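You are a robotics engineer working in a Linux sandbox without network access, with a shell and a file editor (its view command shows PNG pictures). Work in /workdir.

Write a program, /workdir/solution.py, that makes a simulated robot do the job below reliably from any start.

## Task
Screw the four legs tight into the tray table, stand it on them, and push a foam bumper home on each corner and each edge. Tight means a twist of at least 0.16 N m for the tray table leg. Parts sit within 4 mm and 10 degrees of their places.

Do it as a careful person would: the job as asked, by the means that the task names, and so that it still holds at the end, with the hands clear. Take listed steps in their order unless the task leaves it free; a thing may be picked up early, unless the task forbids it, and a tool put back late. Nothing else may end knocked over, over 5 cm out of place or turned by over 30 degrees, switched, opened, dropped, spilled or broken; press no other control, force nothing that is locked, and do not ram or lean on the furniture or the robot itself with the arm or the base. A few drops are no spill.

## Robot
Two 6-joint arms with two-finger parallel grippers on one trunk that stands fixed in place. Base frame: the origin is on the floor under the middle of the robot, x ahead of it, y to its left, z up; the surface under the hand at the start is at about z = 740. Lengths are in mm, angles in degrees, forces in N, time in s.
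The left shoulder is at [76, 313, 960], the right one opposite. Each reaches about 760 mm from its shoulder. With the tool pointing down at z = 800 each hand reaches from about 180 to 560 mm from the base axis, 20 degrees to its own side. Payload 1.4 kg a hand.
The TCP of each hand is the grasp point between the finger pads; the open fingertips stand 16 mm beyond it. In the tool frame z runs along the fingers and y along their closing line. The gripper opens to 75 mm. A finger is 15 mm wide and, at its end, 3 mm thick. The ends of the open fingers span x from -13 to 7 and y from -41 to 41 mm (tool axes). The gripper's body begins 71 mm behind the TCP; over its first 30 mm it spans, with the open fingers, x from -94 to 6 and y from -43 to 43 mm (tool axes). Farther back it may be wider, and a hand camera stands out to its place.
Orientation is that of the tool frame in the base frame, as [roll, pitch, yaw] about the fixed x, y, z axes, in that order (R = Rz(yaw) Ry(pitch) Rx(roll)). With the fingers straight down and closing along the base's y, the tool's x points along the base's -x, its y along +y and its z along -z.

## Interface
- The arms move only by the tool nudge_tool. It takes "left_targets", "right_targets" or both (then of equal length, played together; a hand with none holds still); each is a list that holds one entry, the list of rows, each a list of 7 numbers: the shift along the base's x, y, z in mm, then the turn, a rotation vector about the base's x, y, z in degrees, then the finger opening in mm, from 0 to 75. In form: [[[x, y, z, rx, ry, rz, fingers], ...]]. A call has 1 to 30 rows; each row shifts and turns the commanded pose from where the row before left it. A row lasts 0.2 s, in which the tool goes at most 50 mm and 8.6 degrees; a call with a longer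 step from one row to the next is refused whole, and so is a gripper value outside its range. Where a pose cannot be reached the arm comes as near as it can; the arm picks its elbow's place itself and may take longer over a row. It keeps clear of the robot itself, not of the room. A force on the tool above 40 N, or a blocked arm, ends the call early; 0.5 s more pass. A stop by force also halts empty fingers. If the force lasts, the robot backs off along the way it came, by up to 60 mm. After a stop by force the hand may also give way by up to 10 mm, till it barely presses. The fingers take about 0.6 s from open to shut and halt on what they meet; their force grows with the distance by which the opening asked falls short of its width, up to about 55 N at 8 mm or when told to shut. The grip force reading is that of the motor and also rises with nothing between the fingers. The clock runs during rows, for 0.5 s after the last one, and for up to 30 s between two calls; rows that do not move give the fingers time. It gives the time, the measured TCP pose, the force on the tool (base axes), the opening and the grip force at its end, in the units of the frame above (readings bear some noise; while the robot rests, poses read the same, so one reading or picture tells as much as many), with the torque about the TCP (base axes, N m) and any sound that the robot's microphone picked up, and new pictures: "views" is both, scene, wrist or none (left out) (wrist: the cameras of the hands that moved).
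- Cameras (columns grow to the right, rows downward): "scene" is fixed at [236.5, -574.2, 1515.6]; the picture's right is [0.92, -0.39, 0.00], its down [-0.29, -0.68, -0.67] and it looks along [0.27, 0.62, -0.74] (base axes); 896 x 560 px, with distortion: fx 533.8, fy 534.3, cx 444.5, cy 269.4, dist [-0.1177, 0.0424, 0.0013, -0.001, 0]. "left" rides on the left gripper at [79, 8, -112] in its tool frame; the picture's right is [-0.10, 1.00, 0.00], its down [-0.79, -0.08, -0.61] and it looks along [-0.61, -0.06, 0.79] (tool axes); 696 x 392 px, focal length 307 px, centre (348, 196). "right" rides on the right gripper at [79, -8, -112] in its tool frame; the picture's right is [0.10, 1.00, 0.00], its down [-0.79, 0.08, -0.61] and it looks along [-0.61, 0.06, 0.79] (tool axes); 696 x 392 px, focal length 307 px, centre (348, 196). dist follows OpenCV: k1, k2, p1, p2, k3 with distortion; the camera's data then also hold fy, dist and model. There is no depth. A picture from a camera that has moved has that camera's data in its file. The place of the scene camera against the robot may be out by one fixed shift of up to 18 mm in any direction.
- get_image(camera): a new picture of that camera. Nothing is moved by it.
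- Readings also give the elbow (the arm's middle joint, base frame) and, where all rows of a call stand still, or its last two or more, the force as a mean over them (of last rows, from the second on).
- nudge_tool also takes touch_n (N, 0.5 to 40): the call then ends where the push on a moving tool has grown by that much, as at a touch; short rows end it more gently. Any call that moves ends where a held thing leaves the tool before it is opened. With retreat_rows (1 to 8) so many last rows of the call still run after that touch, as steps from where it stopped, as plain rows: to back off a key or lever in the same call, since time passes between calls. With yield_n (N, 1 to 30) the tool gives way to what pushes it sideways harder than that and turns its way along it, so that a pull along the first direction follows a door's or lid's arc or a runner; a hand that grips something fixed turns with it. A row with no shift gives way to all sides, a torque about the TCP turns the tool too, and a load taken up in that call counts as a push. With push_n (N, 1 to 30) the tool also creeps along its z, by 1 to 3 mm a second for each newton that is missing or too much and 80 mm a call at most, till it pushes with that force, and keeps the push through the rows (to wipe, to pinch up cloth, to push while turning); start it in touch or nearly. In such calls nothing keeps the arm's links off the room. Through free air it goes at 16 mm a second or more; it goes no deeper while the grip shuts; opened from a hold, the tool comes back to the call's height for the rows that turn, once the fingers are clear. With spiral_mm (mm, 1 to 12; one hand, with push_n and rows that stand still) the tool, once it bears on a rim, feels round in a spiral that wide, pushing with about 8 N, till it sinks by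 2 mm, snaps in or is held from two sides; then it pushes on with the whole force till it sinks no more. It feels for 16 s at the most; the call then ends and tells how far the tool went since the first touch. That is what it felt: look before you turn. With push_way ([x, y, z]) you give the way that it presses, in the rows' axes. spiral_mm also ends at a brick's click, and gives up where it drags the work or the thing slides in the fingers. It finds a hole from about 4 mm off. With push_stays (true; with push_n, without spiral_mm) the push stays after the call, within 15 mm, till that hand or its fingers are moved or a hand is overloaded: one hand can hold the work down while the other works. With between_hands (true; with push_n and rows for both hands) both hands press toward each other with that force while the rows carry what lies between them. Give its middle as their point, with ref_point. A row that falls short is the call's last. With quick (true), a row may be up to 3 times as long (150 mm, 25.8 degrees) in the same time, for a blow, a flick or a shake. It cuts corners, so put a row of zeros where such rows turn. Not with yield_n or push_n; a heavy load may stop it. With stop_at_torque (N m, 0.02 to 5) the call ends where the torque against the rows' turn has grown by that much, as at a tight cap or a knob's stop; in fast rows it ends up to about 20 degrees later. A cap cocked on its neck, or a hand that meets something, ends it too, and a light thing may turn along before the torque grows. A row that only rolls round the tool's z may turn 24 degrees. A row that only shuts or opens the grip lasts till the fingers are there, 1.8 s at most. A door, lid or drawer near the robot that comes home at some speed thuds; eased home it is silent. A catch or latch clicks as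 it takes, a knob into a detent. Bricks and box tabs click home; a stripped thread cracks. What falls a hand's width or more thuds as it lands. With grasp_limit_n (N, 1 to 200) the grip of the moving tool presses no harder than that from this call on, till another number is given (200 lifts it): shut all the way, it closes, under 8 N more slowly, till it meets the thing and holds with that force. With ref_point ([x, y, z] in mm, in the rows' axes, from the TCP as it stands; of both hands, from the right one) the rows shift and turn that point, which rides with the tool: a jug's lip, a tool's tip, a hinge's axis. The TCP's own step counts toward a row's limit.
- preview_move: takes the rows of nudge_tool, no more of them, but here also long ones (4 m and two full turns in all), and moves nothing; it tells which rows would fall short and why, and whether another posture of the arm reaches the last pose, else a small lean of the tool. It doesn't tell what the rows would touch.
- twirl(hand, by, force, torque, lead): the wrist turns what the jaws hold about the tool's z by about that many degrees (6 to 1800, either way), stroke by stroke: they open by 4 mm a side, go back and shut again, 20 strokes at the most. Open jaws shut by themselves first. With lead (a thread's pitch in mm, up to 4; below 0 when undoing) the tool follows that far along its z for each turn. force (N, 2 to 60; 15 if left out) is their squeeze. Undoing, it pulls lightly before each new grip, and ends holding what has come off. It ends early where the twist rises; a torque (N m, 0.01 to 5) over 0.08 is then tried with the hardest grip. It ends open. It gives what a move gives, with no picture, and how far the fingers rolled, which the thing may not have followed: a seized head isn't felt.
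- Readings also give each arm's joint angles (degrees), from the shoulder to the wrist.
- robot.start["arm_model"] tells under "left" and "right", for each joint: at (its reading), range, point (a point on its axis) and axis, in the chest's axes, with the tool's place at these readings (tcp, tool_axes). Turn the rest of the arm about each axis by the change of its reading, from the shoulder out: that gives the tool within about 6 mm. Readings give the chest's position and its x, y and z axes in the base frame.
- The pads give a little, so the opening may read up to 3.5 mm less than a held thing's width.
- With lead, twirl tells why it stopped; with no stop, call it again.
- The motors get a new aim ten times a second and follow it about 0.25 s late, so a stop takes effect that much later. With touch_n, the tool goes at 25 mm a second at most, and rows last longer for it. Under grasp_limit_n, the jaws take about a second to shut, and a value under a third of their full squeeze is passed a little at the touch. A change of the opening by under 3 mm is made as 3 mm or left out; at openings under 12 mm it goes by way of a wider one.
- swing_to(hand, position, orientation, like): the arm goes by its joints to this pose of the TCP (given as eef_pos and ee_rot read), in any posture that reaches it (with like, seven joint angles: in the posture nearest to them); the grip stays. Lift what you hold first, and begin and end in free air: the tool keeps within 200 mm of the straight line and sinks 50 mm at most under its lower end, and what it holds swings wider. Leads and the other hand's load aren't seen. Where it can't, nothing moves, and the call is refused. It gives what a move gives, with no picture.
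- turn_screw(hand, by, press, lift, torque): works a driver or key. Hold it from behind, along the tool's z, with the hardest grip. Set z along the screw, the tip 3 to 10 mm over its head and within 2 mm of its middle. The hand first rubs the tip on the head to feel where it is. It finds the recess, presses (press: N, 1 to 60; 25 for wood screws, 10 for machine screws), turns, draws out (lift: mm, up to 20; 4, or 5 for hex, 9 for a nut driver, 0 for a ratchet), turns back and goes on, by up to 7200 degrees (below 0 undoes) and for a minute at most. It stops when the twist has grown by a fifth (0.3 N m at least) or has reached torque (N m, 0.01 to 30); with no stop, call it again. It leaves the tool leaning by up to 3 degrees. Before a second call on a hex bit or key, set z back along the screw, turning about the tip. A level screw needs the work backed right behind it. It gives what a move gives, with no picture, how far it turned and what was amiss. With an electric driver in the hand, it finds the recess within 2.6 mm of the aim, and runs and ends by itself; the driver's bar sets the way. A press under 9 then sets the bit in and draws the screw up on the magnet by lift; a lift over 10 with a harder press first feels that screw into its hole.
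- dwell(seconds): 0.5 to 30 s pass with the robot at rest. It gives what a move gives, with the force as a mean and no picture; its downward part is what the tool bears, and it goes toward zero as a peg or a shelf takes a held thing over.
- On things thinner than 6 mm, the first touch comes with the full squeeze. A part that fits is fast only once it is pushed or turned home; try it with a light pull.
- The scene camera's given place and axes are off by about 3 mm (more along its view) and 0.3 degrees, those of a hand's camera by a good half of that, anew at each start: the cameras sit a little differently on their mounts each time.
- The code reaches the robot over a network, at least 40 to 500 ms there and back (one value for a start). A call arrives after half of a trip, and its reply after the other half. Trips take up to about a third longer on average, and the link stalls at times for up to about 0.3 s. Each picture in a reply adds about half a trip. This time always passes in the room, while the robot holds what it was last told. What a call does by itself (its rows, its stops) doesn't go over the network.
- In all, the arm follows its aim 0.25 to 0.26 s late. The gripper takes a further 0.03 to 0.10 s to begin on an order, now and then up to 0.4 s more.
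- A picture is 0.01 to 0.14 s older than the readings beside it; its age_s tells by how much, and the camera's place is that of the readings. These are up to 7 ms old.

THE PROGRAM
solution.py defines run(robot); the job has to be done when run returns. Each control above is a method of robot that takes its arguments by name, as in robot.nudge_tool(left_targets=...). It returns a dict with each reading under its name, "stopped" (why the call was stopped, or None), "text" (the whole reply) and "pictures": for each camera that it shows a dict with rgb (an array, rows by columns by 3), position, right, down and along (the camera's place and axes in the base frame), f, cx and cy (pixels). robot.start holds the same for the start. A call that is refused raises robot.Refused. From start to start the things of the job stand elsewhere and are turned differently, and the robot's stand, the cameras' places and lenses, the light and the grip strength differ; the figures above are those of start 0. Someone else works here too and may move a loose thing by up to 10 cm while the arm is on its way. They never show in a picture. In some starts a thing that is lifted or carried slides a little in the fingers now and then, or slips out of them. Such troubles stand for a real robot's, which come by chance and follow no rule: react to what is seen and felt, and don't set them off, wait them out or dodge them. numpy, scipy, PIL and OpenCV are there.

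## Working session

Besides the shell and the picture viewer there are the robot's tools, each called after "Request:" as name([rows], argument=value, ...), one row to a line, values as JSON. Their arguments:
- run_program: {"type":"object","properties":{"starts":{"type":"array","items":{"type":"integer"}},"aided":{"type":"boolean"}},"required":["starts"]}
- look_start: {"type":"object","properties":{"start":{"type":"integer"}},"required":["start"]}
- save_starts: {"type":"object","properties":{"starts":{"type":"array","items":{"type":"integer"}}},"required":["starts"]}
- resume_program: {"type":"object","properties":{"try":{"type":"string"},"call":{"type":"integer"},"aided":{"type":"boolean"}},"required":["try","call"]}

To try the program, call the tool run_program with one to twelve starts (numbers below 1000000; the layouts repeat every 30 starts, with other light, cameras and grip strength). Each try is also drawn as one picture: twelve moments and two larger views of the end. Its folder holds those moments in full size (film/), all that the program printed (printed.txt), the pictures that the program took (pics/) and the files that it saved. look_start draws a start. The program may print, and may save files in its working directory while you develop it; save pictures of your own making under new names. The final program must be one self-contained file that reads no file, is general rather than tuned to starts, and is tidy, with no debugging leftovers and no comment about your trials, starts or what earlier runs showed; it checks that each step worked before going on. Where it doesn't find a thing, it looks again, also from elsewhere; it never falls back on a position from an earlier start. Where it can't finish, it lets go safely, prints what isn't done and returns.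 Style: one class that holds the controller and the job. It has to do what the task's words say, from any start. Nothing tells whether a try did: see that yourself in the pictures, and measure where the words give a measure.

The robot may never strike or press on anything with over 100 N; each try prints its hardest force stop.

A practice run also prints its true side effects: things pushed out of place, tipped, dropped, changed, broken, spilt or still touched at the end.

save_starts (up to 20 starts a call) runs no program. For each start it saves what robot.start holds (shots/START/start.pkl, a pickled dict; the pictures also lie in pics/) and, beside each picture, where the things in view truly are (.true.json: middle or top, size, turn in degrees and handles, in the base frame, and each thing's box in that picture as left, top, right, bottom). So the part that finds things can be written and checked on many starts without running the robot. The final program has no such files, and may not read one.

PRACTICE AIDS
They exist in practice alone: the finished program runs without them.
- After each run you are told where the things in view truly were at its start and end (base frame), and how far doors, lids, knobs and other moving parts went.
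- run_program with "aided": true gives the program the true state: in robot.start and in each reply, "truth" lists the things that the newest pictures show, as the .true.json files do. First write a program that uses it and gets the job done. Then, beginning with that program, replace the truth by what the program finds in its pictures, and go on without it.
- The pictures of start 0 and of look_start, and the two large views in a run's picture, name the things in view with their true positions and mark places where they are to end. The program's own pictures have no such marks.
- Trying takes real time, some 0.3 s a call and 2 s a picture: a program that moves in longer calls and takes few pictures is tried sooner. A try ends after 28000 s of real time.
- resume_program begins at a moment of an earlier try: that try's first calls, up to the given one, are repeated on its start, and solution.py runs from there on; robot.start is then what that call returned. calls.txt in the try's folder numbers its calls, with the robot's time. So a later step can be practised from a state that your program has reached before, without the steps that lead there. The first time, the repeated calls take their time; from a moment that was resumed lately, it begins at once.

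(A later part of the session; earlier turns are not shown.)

```bash
cd /workdir; ls; wc -l src/*.py dev/*.py; cat build.py
```

```text
build.py
dev
k0.py
lg.sh
maps.py
pics
runs
shots
solution.py
src
start0
summ.py
   364 src/a_geometry.py
   244 src/b_pictures.py
   173 src/c_clearance.py
   416 src/d_estimate.py
   351 src/e_motion.py
   183 src/f_handling.py
   255 src/g_legs.py
   161 src/h_turn.py
   317 src/i_bumpers.py
    19 dev/bk.py
    20 dev/bl.py
    14 dev/c0.py
    16 dev/c1.py
     6 dev/call.py
    12 dev/ed.py
    14 dev/f0.py
    38 dev/f1.py
    48 dev/f2.py
    42 dev/f3.py
    15 dev/f4.py
    10 dev/g0.py
    33 dev/g1.py
     6 dev/guard.py
   124 dev/harness.py
    10 dev/inh.py
    14 dev/jl.py
    15 dev/k1.py
    22 dev/kp.py
    21 dev/lagfit.py
    58 dev/lib.py
    53 dev/m_b1.py
    16 dev/m_b2.py
    15 dev/m_b3.py
     8 dev/m_b4.py
    11 dev/m_b5.py
     9 dev/m_dbg.py
     6 dev/m_legs.py
    28 dev/m_p1.py
    17 dev/m_p2.py
    19 dev/m_p3.py
    16 dev/m_p4.py
    20 dev/m_p5.py
     2 dev/m_survey.py
     5 dev/m_t1.py
     6 dev/m_t2.py
     2 dev/m_x.py
    15 dev/m_y.py
    31 dev/mock.py
    11 dev/mont.py
    12 dev/ov.py
    32 dev/p1.py
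    34 dev/p2.py
    83 dev/plib.py
    10 dev/res.py
    20 dev/res2.py
     3 dev/s1.py
     7 dev/s2.py
    10 dev/s3.py
    17 dev/s4.py
     6 dev/s5.py
     8 dev/s6.py
    44 dev/sim.py
    11 dev/simx.py
    45 dev/t1.py
    33 dev/t2.py
    11 dev/t3.py
    28 dev/t4.py
    19 dev/t5.py
    23 dev/t6.py
    22 dev/t7.py
    10 dev/tr.py
   150 dev/v0.py
     9 dev/v1.py
    14 dev/x.py
  3972 total
"""build.py [final | MAIN [run call]]"""
import sys,glob,pickle,zlib,base64
src=''.join(open(f).read() for f in sorted(glob.glob('/workdir/src/[a-y]_*.py')))
if sys.argv[1]=='final': src+=open('/workdir/src/z_run.py').read()
else:
    src+=open('/workdir/dev/harness.py').read()+open(f'/workdir/dev/{sys.argv[1]}.py').read()
    if len(sys.argv)>2:
        n=int(sys.argv[3]);m=pickle.load(open(f'/workdir/runs/{sys.argv[2]}/trace.pkl','rb'))['marks'][n]
        src+=f'\nRESUME=({n},{base64.b64encode(zlib.compress(m))!r})\n'
compile(src,'solution.py','exec');open('/workdir/solution.py','w').write(src);print(len(src.split('\n')),'lines')
```

```bash
cd /workdir; cat src/a_geometry.py src/b_pictures.py
```

```text
"""Assembles a tray table: four legs, a turn onto its feet, eight foam bumpers.

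Lengths are in mm, angles in degrees, forces in N.  Poses are 4 x 4 matrices, and most helpers
take whole stacks of them.  One Kalman filter holds the errors of both arms and the poses of all
things; the hand cameras feed it with the outlines that they see.
"""
from types import SimpleNamespace

import cv2
import numpy as np
from scipy import ndimage
from scipy.spatial import ConvexHull
from scipy.spatial.transform import Rotation

RAD = np.pi / 180
X, Y, Z = np.eye(3)

# ---------------------------------------------------------------------------------------- poses


def shift(x, y, z):
    offset = np.stack(np.broadcast_arrays(x, y, z), -1)
    pose = np.tile(np.eye(4), offset.shape[:-1] + (1, 1))
    pose[..., :3, 3] = offset
    return pose


def spin(axis, angle):
    """A turn about the x (0), y (1) or z (2) axis."""
    angle = np.asarray(angle, float) * RAD
    pose = np.tile(np.eye(4), angle.shape + (1, 1))
    i, j = (axis + 1) % 3, (axis + 2) % 3
    pose[..., i, i] = pose[..., j, j] = np.cos(angle)
    pose[..., j, i] = np.sin(angle)
    pose[..., i, j] = -np.sin(angle)
    return pose


def motion(twist):
    """The pose for a shift and a rotation vector."""
    pose = shift(*twist[:3])
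    pose[:3, :3] = Rotation.from_rotvec(twist[3:], degrees=True).as_matrix()
    return pose


def difference(target, pose):
    """The shift and the rotation vector, in base axes, that take pose to target."""
    turn = target[..., :3, :3] @ np.swapaxes(pose[..., :3, :3], -1, -2)
    return np.concatenate([target[..., :3, 3] - pose[..., :3, 3],
                           Rotation.from_matrix(turn).as_rotvec(degrees=True)], -1)


def moved(pose, twist):
    """The pose shifted and turned about its own origin, in base axes."""
    return shift(*pose[:3, 3]) @ motion(np.asarray(twist, float)) @ shift(*-pose[:3, 3]) @ pose


def inverse(pose):
    return np.linalg.inv(pose)


def carry(pose, points):
    return points @ np.swapaxes(pose[..., :3, :3], -1, -2) + pose[..., None, :3, 3]


def adjoint(pose):
    """Takes a twist in the pose's frame to the frame that the pose is given in."""
    matrix = np.kron(np.eye(2), pose[:3, :3])
    matrix[:3, 3:] = np.cross(pose[:3, 3], pose[:3, :3].T).T * RAD
    return matrix


def length(vectors):
    return np.linalg.norm(vectors, axis=-1)


def unit(vectors):
    return vectors / np.maximum(length(vectors), 1e-9)[..., None]


def heading(vector):
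    return np.arctan2(vector[..., 1], vector[..., 0]) / RAD


def wrapped(angle, period=360):
    return (angle + period / 2) % period - period / 2


def aligning(vector, target):
    """The smallest rotation vector that takes one direction to another."""
    axis = np.cross(vector, target)
    return unit(axis) * np.arctan2(length(axis), vector @ target) / RAD


def grid(*values):
    """All combinations of the given values, as one flat array for each."""
    return [axis.ravel().astype(float) for axis in np.meshgrid(*values, indexing="ij")]


# ----------------------------------------------------------------------------------------- arms

HANDS = ("left", "right")
OTHER = {"left": "right", "right": "left"}
SIDE = {"left": 1.0, "right": -1.0}
BASE = {hand: np.array([60.0, 300 * SIDE[hand], 960.0]) for hand in HANDS}
LINKS = ((20, 0, 0), (0, 0, 264), (-60, 0, 245), (0, 0, 74), (0, 0, 0))
AXES = (2, 1, 1, 1, 0, 2)
TCP = (44, 0, 166.3)
LOWEST = np.array([-146, -86, 16, -87.5, -84, -117.0])
HIGHEST = np.array([146, 116, 173, 87.5, 84, 117.0])
STIFFNESS = np.array([80, 80, 80, 9.5, 9.5, 9.5]) * RAD
FRICTION = np.array([0.4, 1.1, 0.9, 0.7, 0.7, 0.7])
IDLE_FRICTION, LOADED_FRICTION = np.array([0.3, 0.7, 0.55, 0.6, 0.5, 0.4]), 0.08 / STIFFNESS
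LEAD_ROWS = np.array([0, 0, 0, 1.0, 1.0, 1.0])
FLEX = 0.06

# An arm's errors: joint zeros, sag under weight, backlash, slow drift, its base, its camera.
ZERO, SAG, PLAY, DRIFT, FOOT, MOUNT = (slice(6 * i, 6 * i + 6) for i in range(6))
ERROR_MEAN = np.array([[0, 0, 0, 0, 0, 0], [0, 0.04, -0.05, 0.7, 0.9, 0],
                       [-0.15, -0.08, 0, -0.08, -0.1, -0.29], [0, 0, 0, 0, 0, 0],
                       [0, 0, 0, 0, -0.8, -0.2], [0, 0, 0, 0, 0, 0]]).ravel()
ERROR_SPREAD = np.array([[0.7, 1.2, 1.5, 3.5, 2.8, 2.8], [0.01, 0.08, 0.08, 0.5, 0.5, 0.3],
                         [0.1, 0.1, 0.1, 0.1, 0.1, 0.15], [0.05, 0.06, 0.06, 0.13, 0.13, 0.18],
                         [14, 10, 6, 1, 1, 1], [1.2, 1.2, 1.2, 0.2, 0.2, 0.2]]).ravel()


def chain(hand, joints):
    """The frames of the six joints and of the tool."""
    frames = [shift(*BASE[hand]) @ spin(2, joints[..., 0])]
    for i, link in enumerate(LINKS, 1):
        frames.append(frames[-1] @ shift(*link) @ spin(AXES[i], joints[..., i]))
    return np.stack(frames + [frames[-1] @ shift(*TCP)], -3)


def tool(hand, joints):
    return chain(hand, joints)[..., 6, :, :]


def solve(hand, pose):
    """The joint angles for a tool pose; a pose that is too far gets a straight elbow."""
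    x, y, z = np.moveaxis((pose @ inverse(shift(*TCP)))[..., :3, 3] - BASE[hand], -1, 0)
    swivel = np.arctan2(y, x) / RAD
    local = spin(2, -swivel) @ pose
    pitch = (np.arctan2(local[..., 0, 2], local[..., 2, 2]) / RAD + 60) % 360 - 60
    side = np.arcsin(np.clip(-local[..., 1, 2], -1, 1)) / RAD
    roll = np.arctan2(local[..., 1, 0], local[..., 1, 1]) / RAD
    out, up = np.hypot(x, y) - 20 - 74 * np.sin(pitch * RAD), z - 74 * np.cos(pitch * RAD)
    fore = np.hypot(60, 245)
    bend = np.arccos(np.clip((out ** 2 + up ** 2 - 264 ** 2 - fore ** 2) / (528 * fore), -1, 1))
    shoulder = (np.arctan2(out, up) - np.arctan2(fore * np.sin(bend), 264 + fore * np.cos(bend)))
    shoulder, elbow = shoulder / RAD, (bend + np.arctan2(60, 245)) / RAD
    return np.stack([swivel, shoulder, elbow, pitch - shoulder - elbow, side, roll], -1)


def slack(joints):
    """How far the nearest joint is from its limit."""
    return np.minimum(joints - LOWEST, HIGHEST - joints).min(-1)


def joint_axes(frames):
    return np.stack([frames[..., i, :3, axis] for i, axis in enumerate(AXES)], -2)


def torques(frames, point, force):
    """The joint torques, in N m, of a force that acts at a point."""
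    lever = np.asarray(point)[..., None, :] - frames[..., :6, :3, 3]
    moment = np.cross(lever, np.asarray(force, float)[..., None, :])
    return (joint_axes(frames) * moment).sum(-1) / 1000


def own_weight(frames):
    """The joint torques from the weight of the arm."""
    masses = ((1, 1.5, (0, 0, 132)), (2, 1.0, (-30, 0, 122)), (3, 0.45, (0, 0, 37)),
              (4, 0.4, (0, 0, 15)), (5, 0.75, (8, 0, 65)))
    return sum(torques(frames, (frames[..., link, :, :] @ shift(*middle))[..., :3, 3],
                       -9.81 * mass * Z) * (np.arange(6) <= link) for link, mass, middle in masses)


def from_readings(hand, angles):
    sign = -SIDE[hand]
    return np.array([sign * angles[0], angles[1], angles[3], angles[4],
                     sign * (angles[5] - 90), sign * angles[6]], float)


def read_pose(reply, hand):
    pose = shift(*reply[hand + "_eef_pos"])
    pose[:3, :3] = Rotation.from_euler("xyz", reply[hand + "_ee_rot"], degrees=True).as_matrix()
    return pose


def to_readings(hand, joints):
    sign = -SIDE[hand]
    return [float(angle) for angle in (sign * joints[0], joints[1], 0, joints[2], joints[3],
                                       sign * joints[4] + 90, sign * joints[5])]


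def pointing_down(yaw, lean=0.0, side=0.0):
    """Fingers down with the camera behind them as seen along yaw, leaned by two angles."""
    return spin(2, yaw) @ spin(1, 180 - np.asarray(lean, float)) @ spin(0, side)


# --------------------------------------------------------------------------------------- things

DESK, BOARD_TOP = 740.0, 746.0
PLAIN, BLUE, FOAM, WOOD, LEG_WOOD, DARK, HIDDEN = range(7)
EDGE_BIAS = np.array([0, 1.0, 0.3, -0.15, 0.2, 0.2, 0])
BOARD_HALF, TRAY_HALF = np.array([175.0, 420.0]), np.array([165.0, 115.0, 6.0])
STUDS = np.array([[117, 67, 7.0], [-117, 67, 7], [-117, -67, 7], [117, -67, 7]])
LEG_RADIUS, FOOT_RADIUS, LEG_HALF, STUD_LENGTH, PLATE_RADIUS = 16.0, 14.0, 65.0, 15.0, 20.7
FOAM_BACK, FOAM_LIP, FOAM_WIDTH, FOAM_HALF, FOAM_OPENING = 11.0, 19.0, 30.0, 16.0, 46.0
LEG_OPENING, GRASP_OPENING, TOP_GRIP, TRAY_FRICTION, THREAD = 54.0, 45.0, 25.0, 3.5, 4 * 360
TABLE_WEIGHT, TABLE_CENTRE, ON_EDGE, PIVOT_FRICTION = 8.0, np.array([[0, 0, 23.0]]), 104.5, 160.0
TABLE_HEIGHT = BOARD_TOP + 137.3
TABLE_SECTION = np.array([[0, side * y, z] for side in (-1, 1) for y, z in ((115, -6), (115, 6), (81, 137.0))])


def block(xs, ys, zs):
    return np.stack(grid(xs, ys, zs), -1)


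def drum(radii, zs, middle=(0, 0)):
    angles = np.arange(32) * np.pi / 16
    (angle, z), radius = grid(angles, zs), grid(angles, radii)[1]
    return np.stack([middle[0] + radius * np.cos(angle), middle[1] + radius * np.sin(angle), z], -1)


def convex(corners, colour):
    """A convex piece: its planes, and points on its edges with the normals on both sides."""
    hull = ConvexHull(corners)
    samples = []
    for face, neighbours in enumerate(hull.neighbors):
        for k, other in enumerate(neighbours):
            normals = hull.equations[[face, other], :3]
            if other > face and normals[0] @ normals[1] < 0.9999:
                a, b = corners[np.delete(hull.simplices[face], k)]
                count = max(1, round(length(b - a) / 4))
                samples += [[a + (b - a) * (i + 0.5) / count, (b - a) / count, *normals,
                             unit(normals.sum(0))] for i in range(count)]
    middle = corners.mean(0)
    return SimpleNamespace(planes=np.unique(hull.equations.round(4), axis=0), colour=colour,
                           samples=np.array(samples), middle=middle,
                           radius=length(corners - middle).max())


def plate_rim(centre):
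    """The circle where the tray's wood ends at a stud's plate."""
    angle = np.arange(32) * np.pi / 16
    radial = np.stack([np.cos(angle), np.sin(angle), 0 * angle], -1)
    samples = np.stack([centre - Z / 2 + PLATE_RADIUS * radial, np.cross(Z, radial) * 4,
                        0 * radial + Z, 0 * radial, -radial], 1)
    return SimpleNamespace(planes=None, colour=WOOD, samples=samples)


def foam_pieces(end, is_corner=False):
    """Two lips and a back along x; the slot's floor lies at y = 0 and it opens to +y."""
    def line(y, z):
        if not is_corner:
            return [(-end, y, z), (end, y, z)]
        if y >= 0:
            return [(y, y, z), (end, y, z)]
        return [(y * np.sin(a), y * np.cos(a), z) for a in (0, np.pi / 8, np.pi / 4)] + [(end, y, z)]

    cos, sin = np.cos(np.linspace(0, np.pi / 2, 5)), np.sin(np.linspace(0, np.pi / 2, 5))
    lip = np.concatenate([np.c_[1.2 - 12 * cos, 4 + 12 * sin], np.c_[13.6 + 5 * cos, 11 + 5 * sin],
                          np.c_[13.6 + 5 * cos, 11 - 5 * sin][1:]])
    back = np.stack(grid((-10.8, 0), (-5, 5)), -1)
    return [np.concatenate([line(y, z) for y, z in profile]) for profile in (lip, lip * [1, -1], back)]


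def rolling(table, angles):
    """The poses of the table as it rolls over its long edges and feet, without sliding."""
    poses = [table]
    for turned in table @ spin(0, angles):
        points = carry(turned, TABLE_SECTION)
        lowest = np.argmin(points[:, 2])
        offset = carry(poses[-1], TABLE_SECTION)[lowest] - points[lowest]
        poses.append(shift(*offset[:2], BOARD_TOP - points[lowest, 2]) @ turned)
    return np.array(poses[1:])


def solid(xs, ys, zs, is_round=False, frame=np.eye(4)):
    """A box or an upright drum that the arms keep clear of."""
    spans = np.array([xs, ys, zs], float)
    return SimpleNamespace(frame=frame @ shift(*spans.mean(1)), half=np.ptp(spans, axis=1) / 2,
                           is_round=is_round)


def shape(pieces, solids, rests, spacing=10):
    """A kind of thing.  Rests are the ways it can lie on a level at z = 0."""
    seen = [piece for piece in pieces if piece.colour != PLAIN]
    samples = np.concatenate([piece.samples for piece in seen])
    colours = np.concatenate([[piece.colour] * len(piece.samples) for piece in seen])
    inside = samples[:, 0] - samples[:, 4] * spacing / 4
    if spacing > 30:
        inside[::2] = 0.7 * inside[::2] + 0.3 * inside.mean(0)
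    chosen, distance = [], length(inside)
    for _ in range(56):
        chosen.append(np.argmax(distance))
        distance = np.minimum(distance, length(inside - inside[chosen[-1]]))
    spheres = []
    for part in solids:
        radius = max(part.half.min(), 12 if part.half.max() > 12 else 0)
        centres = block(*(np.linspace(-1, 1, int(np.ceil(span / radius * 1.6)) + 1) * span
                          for span in np.maximum(part.half - radius - 2, 0)))
        spheres.append(np.c_[carry(part.frame, centres), np.full(len(centres), radius + 2)])
    return SimpleNamespace(pieces=pieces, samples=samples, colours=colours, solids=solids,
                           probes=inside[chosen], probe_colours=colours[chosen], rests=rests,
                           spheres=np.concatenate(spheres or [np.zeros((0, 4))]), spacing=spacing)


def make_shapes():
    across, tall, wide = (-FOAM_BACK, FOAM_LIP), (-FOAM_HALF, FOAM_HALF), (-LEG_RADIUS, LEG_RADIUS)
    flat, on_back = shift(0, 0, FOAM_HALF), shift(0, 0, FOAM_BACK) @ spin(0, 90)
    shapes = {}
    for kind, half in (("long bumper", 113), ("short bumper", 63)):
        shapes[kind] = shape([convex(piece, FOAM) for piece in foam_pieces(half)],
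                             [solid((-half, half), across, tall)],
                             [flat, on_back, shift(0, 0, FOAM_LIP) @ spin(0, -90)])
    arm = foam_pieces(49, True)
    shapes["corner bumper"] = shape(
        [convex(piece, FOAM) for piece in arm + [piece[:, [1, 0, 2]] for piece in arm]],
        [solid((-FOAM_BACK, 49), across, tall), solid(across, (-FOAM_BACK, 49), tall)],
        [flat, on_back, shift(0, 0, 47) @ spin(0, -90) @ spin(2, 45)], spacing=8)
    shapes["leg"] = shape(
        [convex(drum((LEG_RADIUS, FOOT_RADIUS), (-LEG_HALF, 53)), LEG_WOOD),
         convex(drum((FOOT_RADIUS + 0.2, FOOT_RADIUS, FOOT_RADIUS - 1.2), (53, 63.8, LEG_HALF)), DARK)],
        [solid(wide, wide, (-LEG_HALF, LEG_HALF), True)],
        [shift(0, 0, 14) @ spin(0, 90), shift(0, 0, 30) @ spin(0, 70), shift(0, 0, 30) @ spin(0, 110),
         shift(0, 0, LEG_HALF), shift(0, 0, LEG_HALF) @ spin(0, 180)])
    slab = np.concatenate([block((-165, 165), (-115, 115), (-4, 4)),
                           block((-163.2, 163.2), (-113.2, 113.2), (-6, 6))])
    shapes["tray"] = shape(
        [convex(slab, WOOD)] + [convex(drum([PLATE_RADIUS] * 2, (6, 7), stud), PLAIN) for stud in STUDS]
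        + [plate_rim(stud) for stud in STUDS],
        [solid((-165, 165), (-115, 115), (-6, 6))]
        + [solid((x - 4, x + 4), (y - 4, y + 4), (z, z + STUD_LENGTH), True) for x, y, z in STUDS],
        [shift(0, 0, 6)], spacing=22)
    shapes["board"] = shape([convex(block((-175, 175), (-420, 420), (-6, 0)), BLUE)], [],
                            [np.eye(4)], spacing=40)
    sheet = shift(-96, 0, DESK - BOARD_TOP) @ spin(1, 26.8)
    drawings = ([(193, 193), (155, 224), (76, 193), (113, 163)], [(47, 90), (16, 108), (-46, 84), (-22, 63)],
                [(-85, 100), (-185, 100), (-185, 32), (-85, 32)])
    shapes["leaflet"] = shape(
        [convex(carry(sheet, block((0.5, 1), (-210, 210), (0, 297))), PLAIN)]
        + [convex(carry(sheet, np.array([(x, y, z) for x in (0, 0.3) for y, z in drawing])), WOOD)
           for drawing in drawings],
        [solid((-2, 70), (-211, 211), (-40, 298), frame=sheet)], [np.eye(4)], spacing=25)
    return shapes


SHAPES = make_shapes()
PARTS = (["tray"] + [f"{kind} {i + 1}" for kind, count in
                     (("long bumper", 2), ("short bumper", 2), ("corner bumper", 4), ("leg", 4))
                     for i in range(count)])
EDGES, CORNERS, LEGS = PARTS[1:5], PARTS[5:9], PARTS[9:]
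BUMPERS = CORNERS + EDGES


# The places of the bumpers in the tray's frame, the way each goes on, and the half turn that leaves it the same.
SEATS = {kind: spin(0, 180) @ shift(*np.transpose(spots), 0) @ spin(2, turns) for kind, spots, turns in (
    ("corner bumper", [(-165, -115), (165, -115), (165, 115), (-165, 115)], [0, 90, 180, 270]),
    ("long bumper", [(0, -115), (0, 115)], [0, 180]), ("short bumper", [(165, 0), (-165, 0)], [90, 270]))}
INWARD = {"corner bumper": unit(X + Y), "long bumper": Y, "short bumper": Y}
FLIPPED = {kind: motion(np.r_[0, 0, 0, 180 * way]) for kind, way in INWARD.items()}
# ------------------------------------------------------------------------------------- pictures

# What the right camera sees of its own gripper, shut and open; the left one sees the mirror image.
GRIPPER_OUTLINES = (
    ([[347, 154], [352, 154], [352, 180], [350, 300], [472, 305], [480, 320], [492, 348],
      [480, 392], [275, 392], [258, 320], [272, 266], [334, 187]],
     [[263, 147], [270, 149], [270, 176], [252, 293], [335, 299], [341, 310], [340, 338],
      [330, 392], [160, 388], [102, 310], [143, 251], [237, 179]]),
    ([[347, 154], [348, 180], [348, 340], [400, 381], [435, 298], [427, 273], [365, 189], [352, 154]],
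     [[427, 161], [422, 180], [423, 340], [496, 383], [566, 305], [548, 280], [458, 198], [432, 161]]),
    ([[182, 329], [484, 344], [499, 392], [165, 392], [167, 367]],) * 2)


# For the colour that is expected (rows) and the colour that is seen (columns): whether an outline
# can be told between them, and how much it speaks for a thing being there.
BORDERS = np.array([[0, 0, 0, 0, 0, 0, 0],
                    [1, 0, 0, 0, 0, 0, 0],
                    [1, 1, 0, 1, 1, 1, 0],
                    [1, 1, 1, 0, 1, 1, 0],
                    [1, 1, 1, 1, 0, 1, 0],
                    [1, 1, 1, 1, 1, 0, 0]], bool)
WORTH = np.array([[0, 0, 0, 0, 0, 0, 0],
                  [-1.5, 1, 0.3, 0.3, 0.3, 0, 0],
                  [-1.5, -1.5, 1, -1.5, -0.3, -0.3, 0],
                  [-1.5, -1.5, 0, 1, 0.3, 0, 0],
                  [-1.5, -1.5, -0.3, -0.6, 1, -0.2, 0],
                  [-1.5, -1.5, -0.3, -1.5, -0.2, 1, 0]])


def chroma(rgb):
    """The logarithms of red and of blue over green, and the brightness."""
    smooth = cv2.GaussianBlur(rgb.astype(np.float32), (0, 0), 1.0) + 4
    return np.log(smooth[..., ::2] / smooth[..., 1:2]), smooth[..., 1]


def board_colour(rgb):
    """The chroma and brightness of the work board: the bluest of the large areas in view."""
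    tint, green = chroma(rgb)
    counts = np.histogram2d(*tint[green > 30].T, bins=120, range=((-0.6, 0.6),) * 2)[0]
    counts = ndimage.gaussian_filter(counts, 1.2)
    tops = (counts == ndimage.maximum_filter(counts, 5)) & (counts > 0.05 * counts.max())
    peaks = np.argwhere(tops) * 0.01 - 0.595
    peak = peaks[np.argmax(2 * peaks[:, 1] - peaks[:, 0])]
    return peak, np.median(green[length(tint - peak) < 0.04])


def classify(rgb, reference):
    tint, green = chroma(rgb)
    red, blue = np.moveaxis(tint - reference[0], -1, 0)
    colours = np.full(red.shape, PLAIN, np.uint8)
    colours[(green < 0.9 * reference[1]) & (blue > -0.2)] = DARK
    colours[(blue - red > -0.1) & (red < 0.05) & (red > -0.12)] = BLUE
    colours[(red < -0.15) & (blue < -0.08)] = FOAM
    wooden = (red - blue > 0.62) & (red > 0.11)
    colours[wooden] = WOOD
    colours[wooden & (red > 0.357) & (red > 0.15 - 0.33 * blue)] = LEG_WOOD
    return colours


def gripper_mask(hand, width, size):
    mask = np.zeros(size, np.uint8)
    for shut, wide in GRIPPER_OUTLINES:
        outline = np.array(shut) + np.subtract(wide, shut) * width / 75
        if hand == "left":
            outline[:, 0] = size[1] - 1 - outline[:, 0]
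        cv2.fillPoly(mask, [outline.round().astype(np.int32)], 1)
    return cv2.dilate(mask, np.ones((13, 13), np.uint8)) > 0


def project(view, camera, points):
    local = carry(inverse(camera), points)
    return view.focal * local[..., :2] / np.maximum(local[..., 2:], 1) + view.centre


def rays(view, camera, pixels):
    return np.c_[(pixels - view.centre) / view.focal, np.ones(len(pixels))] @ camera[:3, :3].T


def sample(image, pixels, smooth=True, border=0):
    """The image's values at any array of pixel positions."""
    flat = np.clip(pixels, -9, 9999).reshape(-1, 2).astype(np.float32)
    padded = np.concatenate([flat, np.zeros((-len(flat) % 1024 + 1024, 2), np.float32)])
    values = cv2.remap(image, padded.reshape(-1, 1024, 2), None,
                       cv2.INTER_LINEAR if smooth else cv2.INTER_NEAREST, borderValue=border)
    return values.reshape(len(padded), -1)[:len(flat)].reshape(pixels.shape[:-1] + image.shape[2:])


def colours_at(view, pixels):
    return sample(view.colours, pixels, smooth=False, border=HIDDEN)


def find_edges(view, pixels, normals, colours, beyond, reach):
    """How far along each normal its colour really ends, and whether such an end was found."""
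    span = int(reach.max()) + 4
    steps = np.arange(-span, span + 1.0)
    seen = colours_at(view, pixels[:, None] + normals[:, None] * steps[:, None])
    any_wood = np.isin(colours, (WOOD, LEG_WOOD)) & ~np.isin(beyond, (WOOD, LEG_WOOD))
    seen = np.where(any_wood[:, None] & np.isin(seen, (WOOD, LEG_WOOD)), colours[:, None], seen)
    inside = (seen == colours[:, None]).astype(float)
    outside = BORDERS[colours[:, None], seen]
    end = len(steps) - 4
    score = sum(inside[:, 4 - k:end - k] + outside[:, 4 + k:end + k] for k in (1, 2, 3)) / 6
    away = np.abs(steps[4:-4]) / reach[:, None]
    score[away > 1] = 0
    best = np.argmax(score - 0.15 * away, 1)
    found = score[np.arange(len(best)), best] > 0.8
    distance = steps[4:-4][best]
    for _ in range(2):
        across = distance[:, None] + np.arange(-3, 3.1, 0.5)
        shades = sample(view.shades, pixels[:, None] + normals[:, None] * across[..., None])
        beyond = shades[:, -2:].mean(1, keepdims=True)
        contrast = shades[:, :2].mean(1, keepdims=True) - beyond
        share = ((shades - beyond) * contrast).sum(2) / ((contrast ** 2).sum(2) + 1e-6)
        distance = distance + np.clip(share, 0, 1)[:, 2:-2].sum(1) / 2 - 2.25
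    return distance + EDGE_BIAS[colours], found


def entry_depth(piece, origin, directions):
    """How far along each ray it enters a convex piece; infinite where it misses."""
    depth = np.full(len(directions), np.inf)
    near = length(np.cross(unit(directions), piece.middle - origin)) < piece.radius
    if near.any():
        slope = directions[near] @ piece.planes[:, :3].T + 1e-12
        meets = -(piece.planes[:, :3] @ origin + piece.planes[:, 3]) / slope
        enter = np.where(slope < 0, meets, 0).max(1)
        depth[near] = np.where(enter < np.where(slope > 0, meets, np.inf).min(1), enter, np.inf)
    return depth


def silhouette(view, camera, shape, pose):
    """The points of a thing's outline: local place, image normal, colour, length in pixels."""
    samples, eye = shape.samples, inverse(pose) @ camera
    sight = eye[:3, 3] - samples[:, 0]
    facing = np.einsum("nkj,nj->nk", samples[:, 2:4], sight) > 0
    keep = (facing[:, 0] != facing[:, 1]) & (sight @ eye[:3, 2] < -25)
    points, along, outward = samples[keep, 0], samples[keep, 1], samples[keep, 4]
    colours = shape.colours[keep]
    pixels = project(view, eye, points)
    tangent = (project(view, eye, points + 0.01 * along) - pixels) * 100
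    normals = unit(tangent[:, ::-1] * [1, -1])
    normals *= np.sign(((project(view, eye, points + 0.01 * outward) - pixels) * normals).sum(1))[:, None]
    keep = ((colours_at(view, pixels + 3 * normals) != HIDDEN)
            & (colours_at(view, pixels - 3 * normals) != HIDDEN))
    return points[keep], normals[keep], colours[keep], np.minimum(length(tangent[keep]), 8)


def agreement(normals, spans, matched):
    """An outline's length in pixels, its matched share, and that share in the worst direction."""
    angle = np.arange(8) * np.pi / 8
    weights = spans[:, None] * (normals @ [np.cos(angle), np.sin(angle)]) ** 2
    return SimpleNamespace(pixels=spans.sum(), share=spans @ matched / spans.sum(),
                           worst=((matched @ weights + 6) / (weights.sum(0) + 6)).min())


def seeds(views, kind, height):
    """Spots over the desk where the views show a kind's main colour."""
    if kind.spacing > 24:
        spots = np.stack(grid(np.arange(280, 1000, 20), np.arange(-300, 400, 20)), -1)
        return np.c_[spots, np.full(len(spots), height)]
    cells = [np.zeros((0, 2))]
    for view in views:
        solid_colour = ndimage.binary_erosion(view.colours == kind.colours[0], iterations=2)
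        pixels = np.argwhere(solid_colour[::3, ::3])[:, ::-1] * 3.0
        directions, origin = rays(view, view.camera, pixels), view.camera[:3, 3]
        directions = directions[directions[:, 2] < -0.1]
        spots = (origin + directions * (height - origin[2]) / directions[:, 2:])[:, :2]
        cells.append(np.round(spots[(np.abs(spots - [560, 50]) < [440, 720]).all(1)] / kind.spacing))
    spots = np.unique(np.concatenate(cells), axis=0) * kind.spacing
    return np.c_[spots, np.full(len(spots), height)]


def match(views, kind, poses, strictness=1.0, every=1):
    """For each pose, how much the views speak for a thing of this kind there, and how much shows."""
    points, expected = carry(poses, kind.probes[:len(kind.probes) // every]), kind.probe_colours
    table = np.where(WORTH < 0, WORTH * strictness, WORTH).astype(np.float32)
    worth = count = 0
    for view in views:
        local = carry(inverse(view.camera), points.reshape(-1, 3)).reshape(points.shape).astype(np.float32)
        pixels = view.focal * local[..., :2] / np.maximum(local[..., 2:], 1) + view.centre.astype(np.float32)
        seen = colours_at(view, pixels)
        seen[(sample(view.depths, pixels / 4 - 0.375, smooth=False) < local[..., 2] - 8)
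             | (local[..., 2] < 20)] = HIDDEN
        worth = worth + table[expected[:seen.shape[-1]], seen].mean(-1)
        count = count + (seen != HIDDEN).mean(-1)
    return worth, count


def distinct(poses, scores, count, apart, is_round):
    """The indices of the best poses, with those left out that lie near a better one."""
    marks = np.concatenate([poses[:, :3, 3], 40 * poses[:, :3, 2 if is_round else 1]], -1)
    chosen, scores = [], scores.copy()
    while len(chosen) < count and np.isfinite(scores.max()):
        chosen.append(np.argmax(scores))
        scores[np.abs(marks - marks[chosen[-1]]).max(1) < apart] = -np.inf
    return chosen


def best_matches(views, kind, starts, spread, random):
    """Refines the most promising of the starting poses; gives a few of them with their scores."""
    def merit(poses, strictness, every=1):
        worth, shown = match(views, kind, poses, strictness, every)
        return worth / (shown + (1.5 if kind.spacing < 20 else 20))

    poses, is_round = starts, kind is SHAPES["leg"]
    scores = np.concatenate([merit(part, 0.4, 2) for part in np.array_split(starts, len(starts) // 3000 + 1)])
    for share, keep, count, strictness in ((1, 60, 30, 0.5), (1, 30, 50, 0.8), (0.7, 16, 70, 1),
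                                           (0.5, 8, 90, 1), (0.3, 6, 90, 1), (0.15, 4, 90, 1)):
        tries = np.repeat(poses[distinct(poses, scores, keep, 1.5 * kind.spacing, is_round), None], count, 1)
        steps = random.normal(size=tries.shape[:2] + (6,)) * spread * share
        steps[:, 0] = 0
        turns = Rotation.from_rotvec(steps[..., 3:].reshape(-1, 3), degrees=True).as_matrix()
        tries[..., :3, :3] = turns.reshape(-1, count, 3, 3) @ tries[..., :3, :3]
        tries[..., :3, 3] += steps[..., :3]
        scores = merit(tries, strictness)
        poses, scores = tries[np.arange(len(tries)), scores.argmax(1)], scores.max(1)
    chosen = distinct(poses, scores, 3, kind.spacing, is_round)
    poses = poses[[i for i in chosen if scores[i] > 0.7 * scores.max()]]
    worth, shown = match(views, kind, poses)
    return poses, worth / (shown + 0.4)


def slot_contrast(views, pose, half):
    """How much darker the middle of an edge bumper's slot side is than its lips."""
    contrasts = []
    for view in views:
        x = np.linspace(-0.85, 0.85, 15) * half
        points = carry(pose, block(x, [FOAM_LIP - 2], (-11, 0, 11))).reshape(-1, 3, 3)
        pixels, sight = project(view, view.camera, points), view.camera[:3, 3] - points[:, 1]
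        hidden = sample(view.depths, (pixels - 1.5) / 4, smooth=False) < (
            (points - view.camera[:3, 3]) @ view.camera[:3, 2] - 12)
        seen = ((unit(sight) @ pose[:3, 1] > 0.45) & ~hidden[:, 1]
                & (colours_at(view, pixels) == FOAM)[:, 1:].any(1) & (colours_at(view, pixels) != HIDDEN).all(1))
        light = np.log(sample(view.light, pixels[seen]) + 4)
        contrasts += list(light[:, ::2].mean(1) - light[:, 1])
    return np.median(contrasts) if len(contrasts) > 5 else 0.25


def slot_turned_right(views, pose, half):
    """An edge bumper's outline hardly tells where its slot is, but the shadow in the slot does."""
    middle = shift(0, (FOAM_LIP - FOAM_BACK) / 2, 0)
    poses = pose @ middle @ spin(0, [0, 180, 90, 270]) @ inverse(middle)
    return max(poses, key=lambda turned: slot_contrast(views, turned, half) - 0.1 * abs(turned[2, 1]))
```

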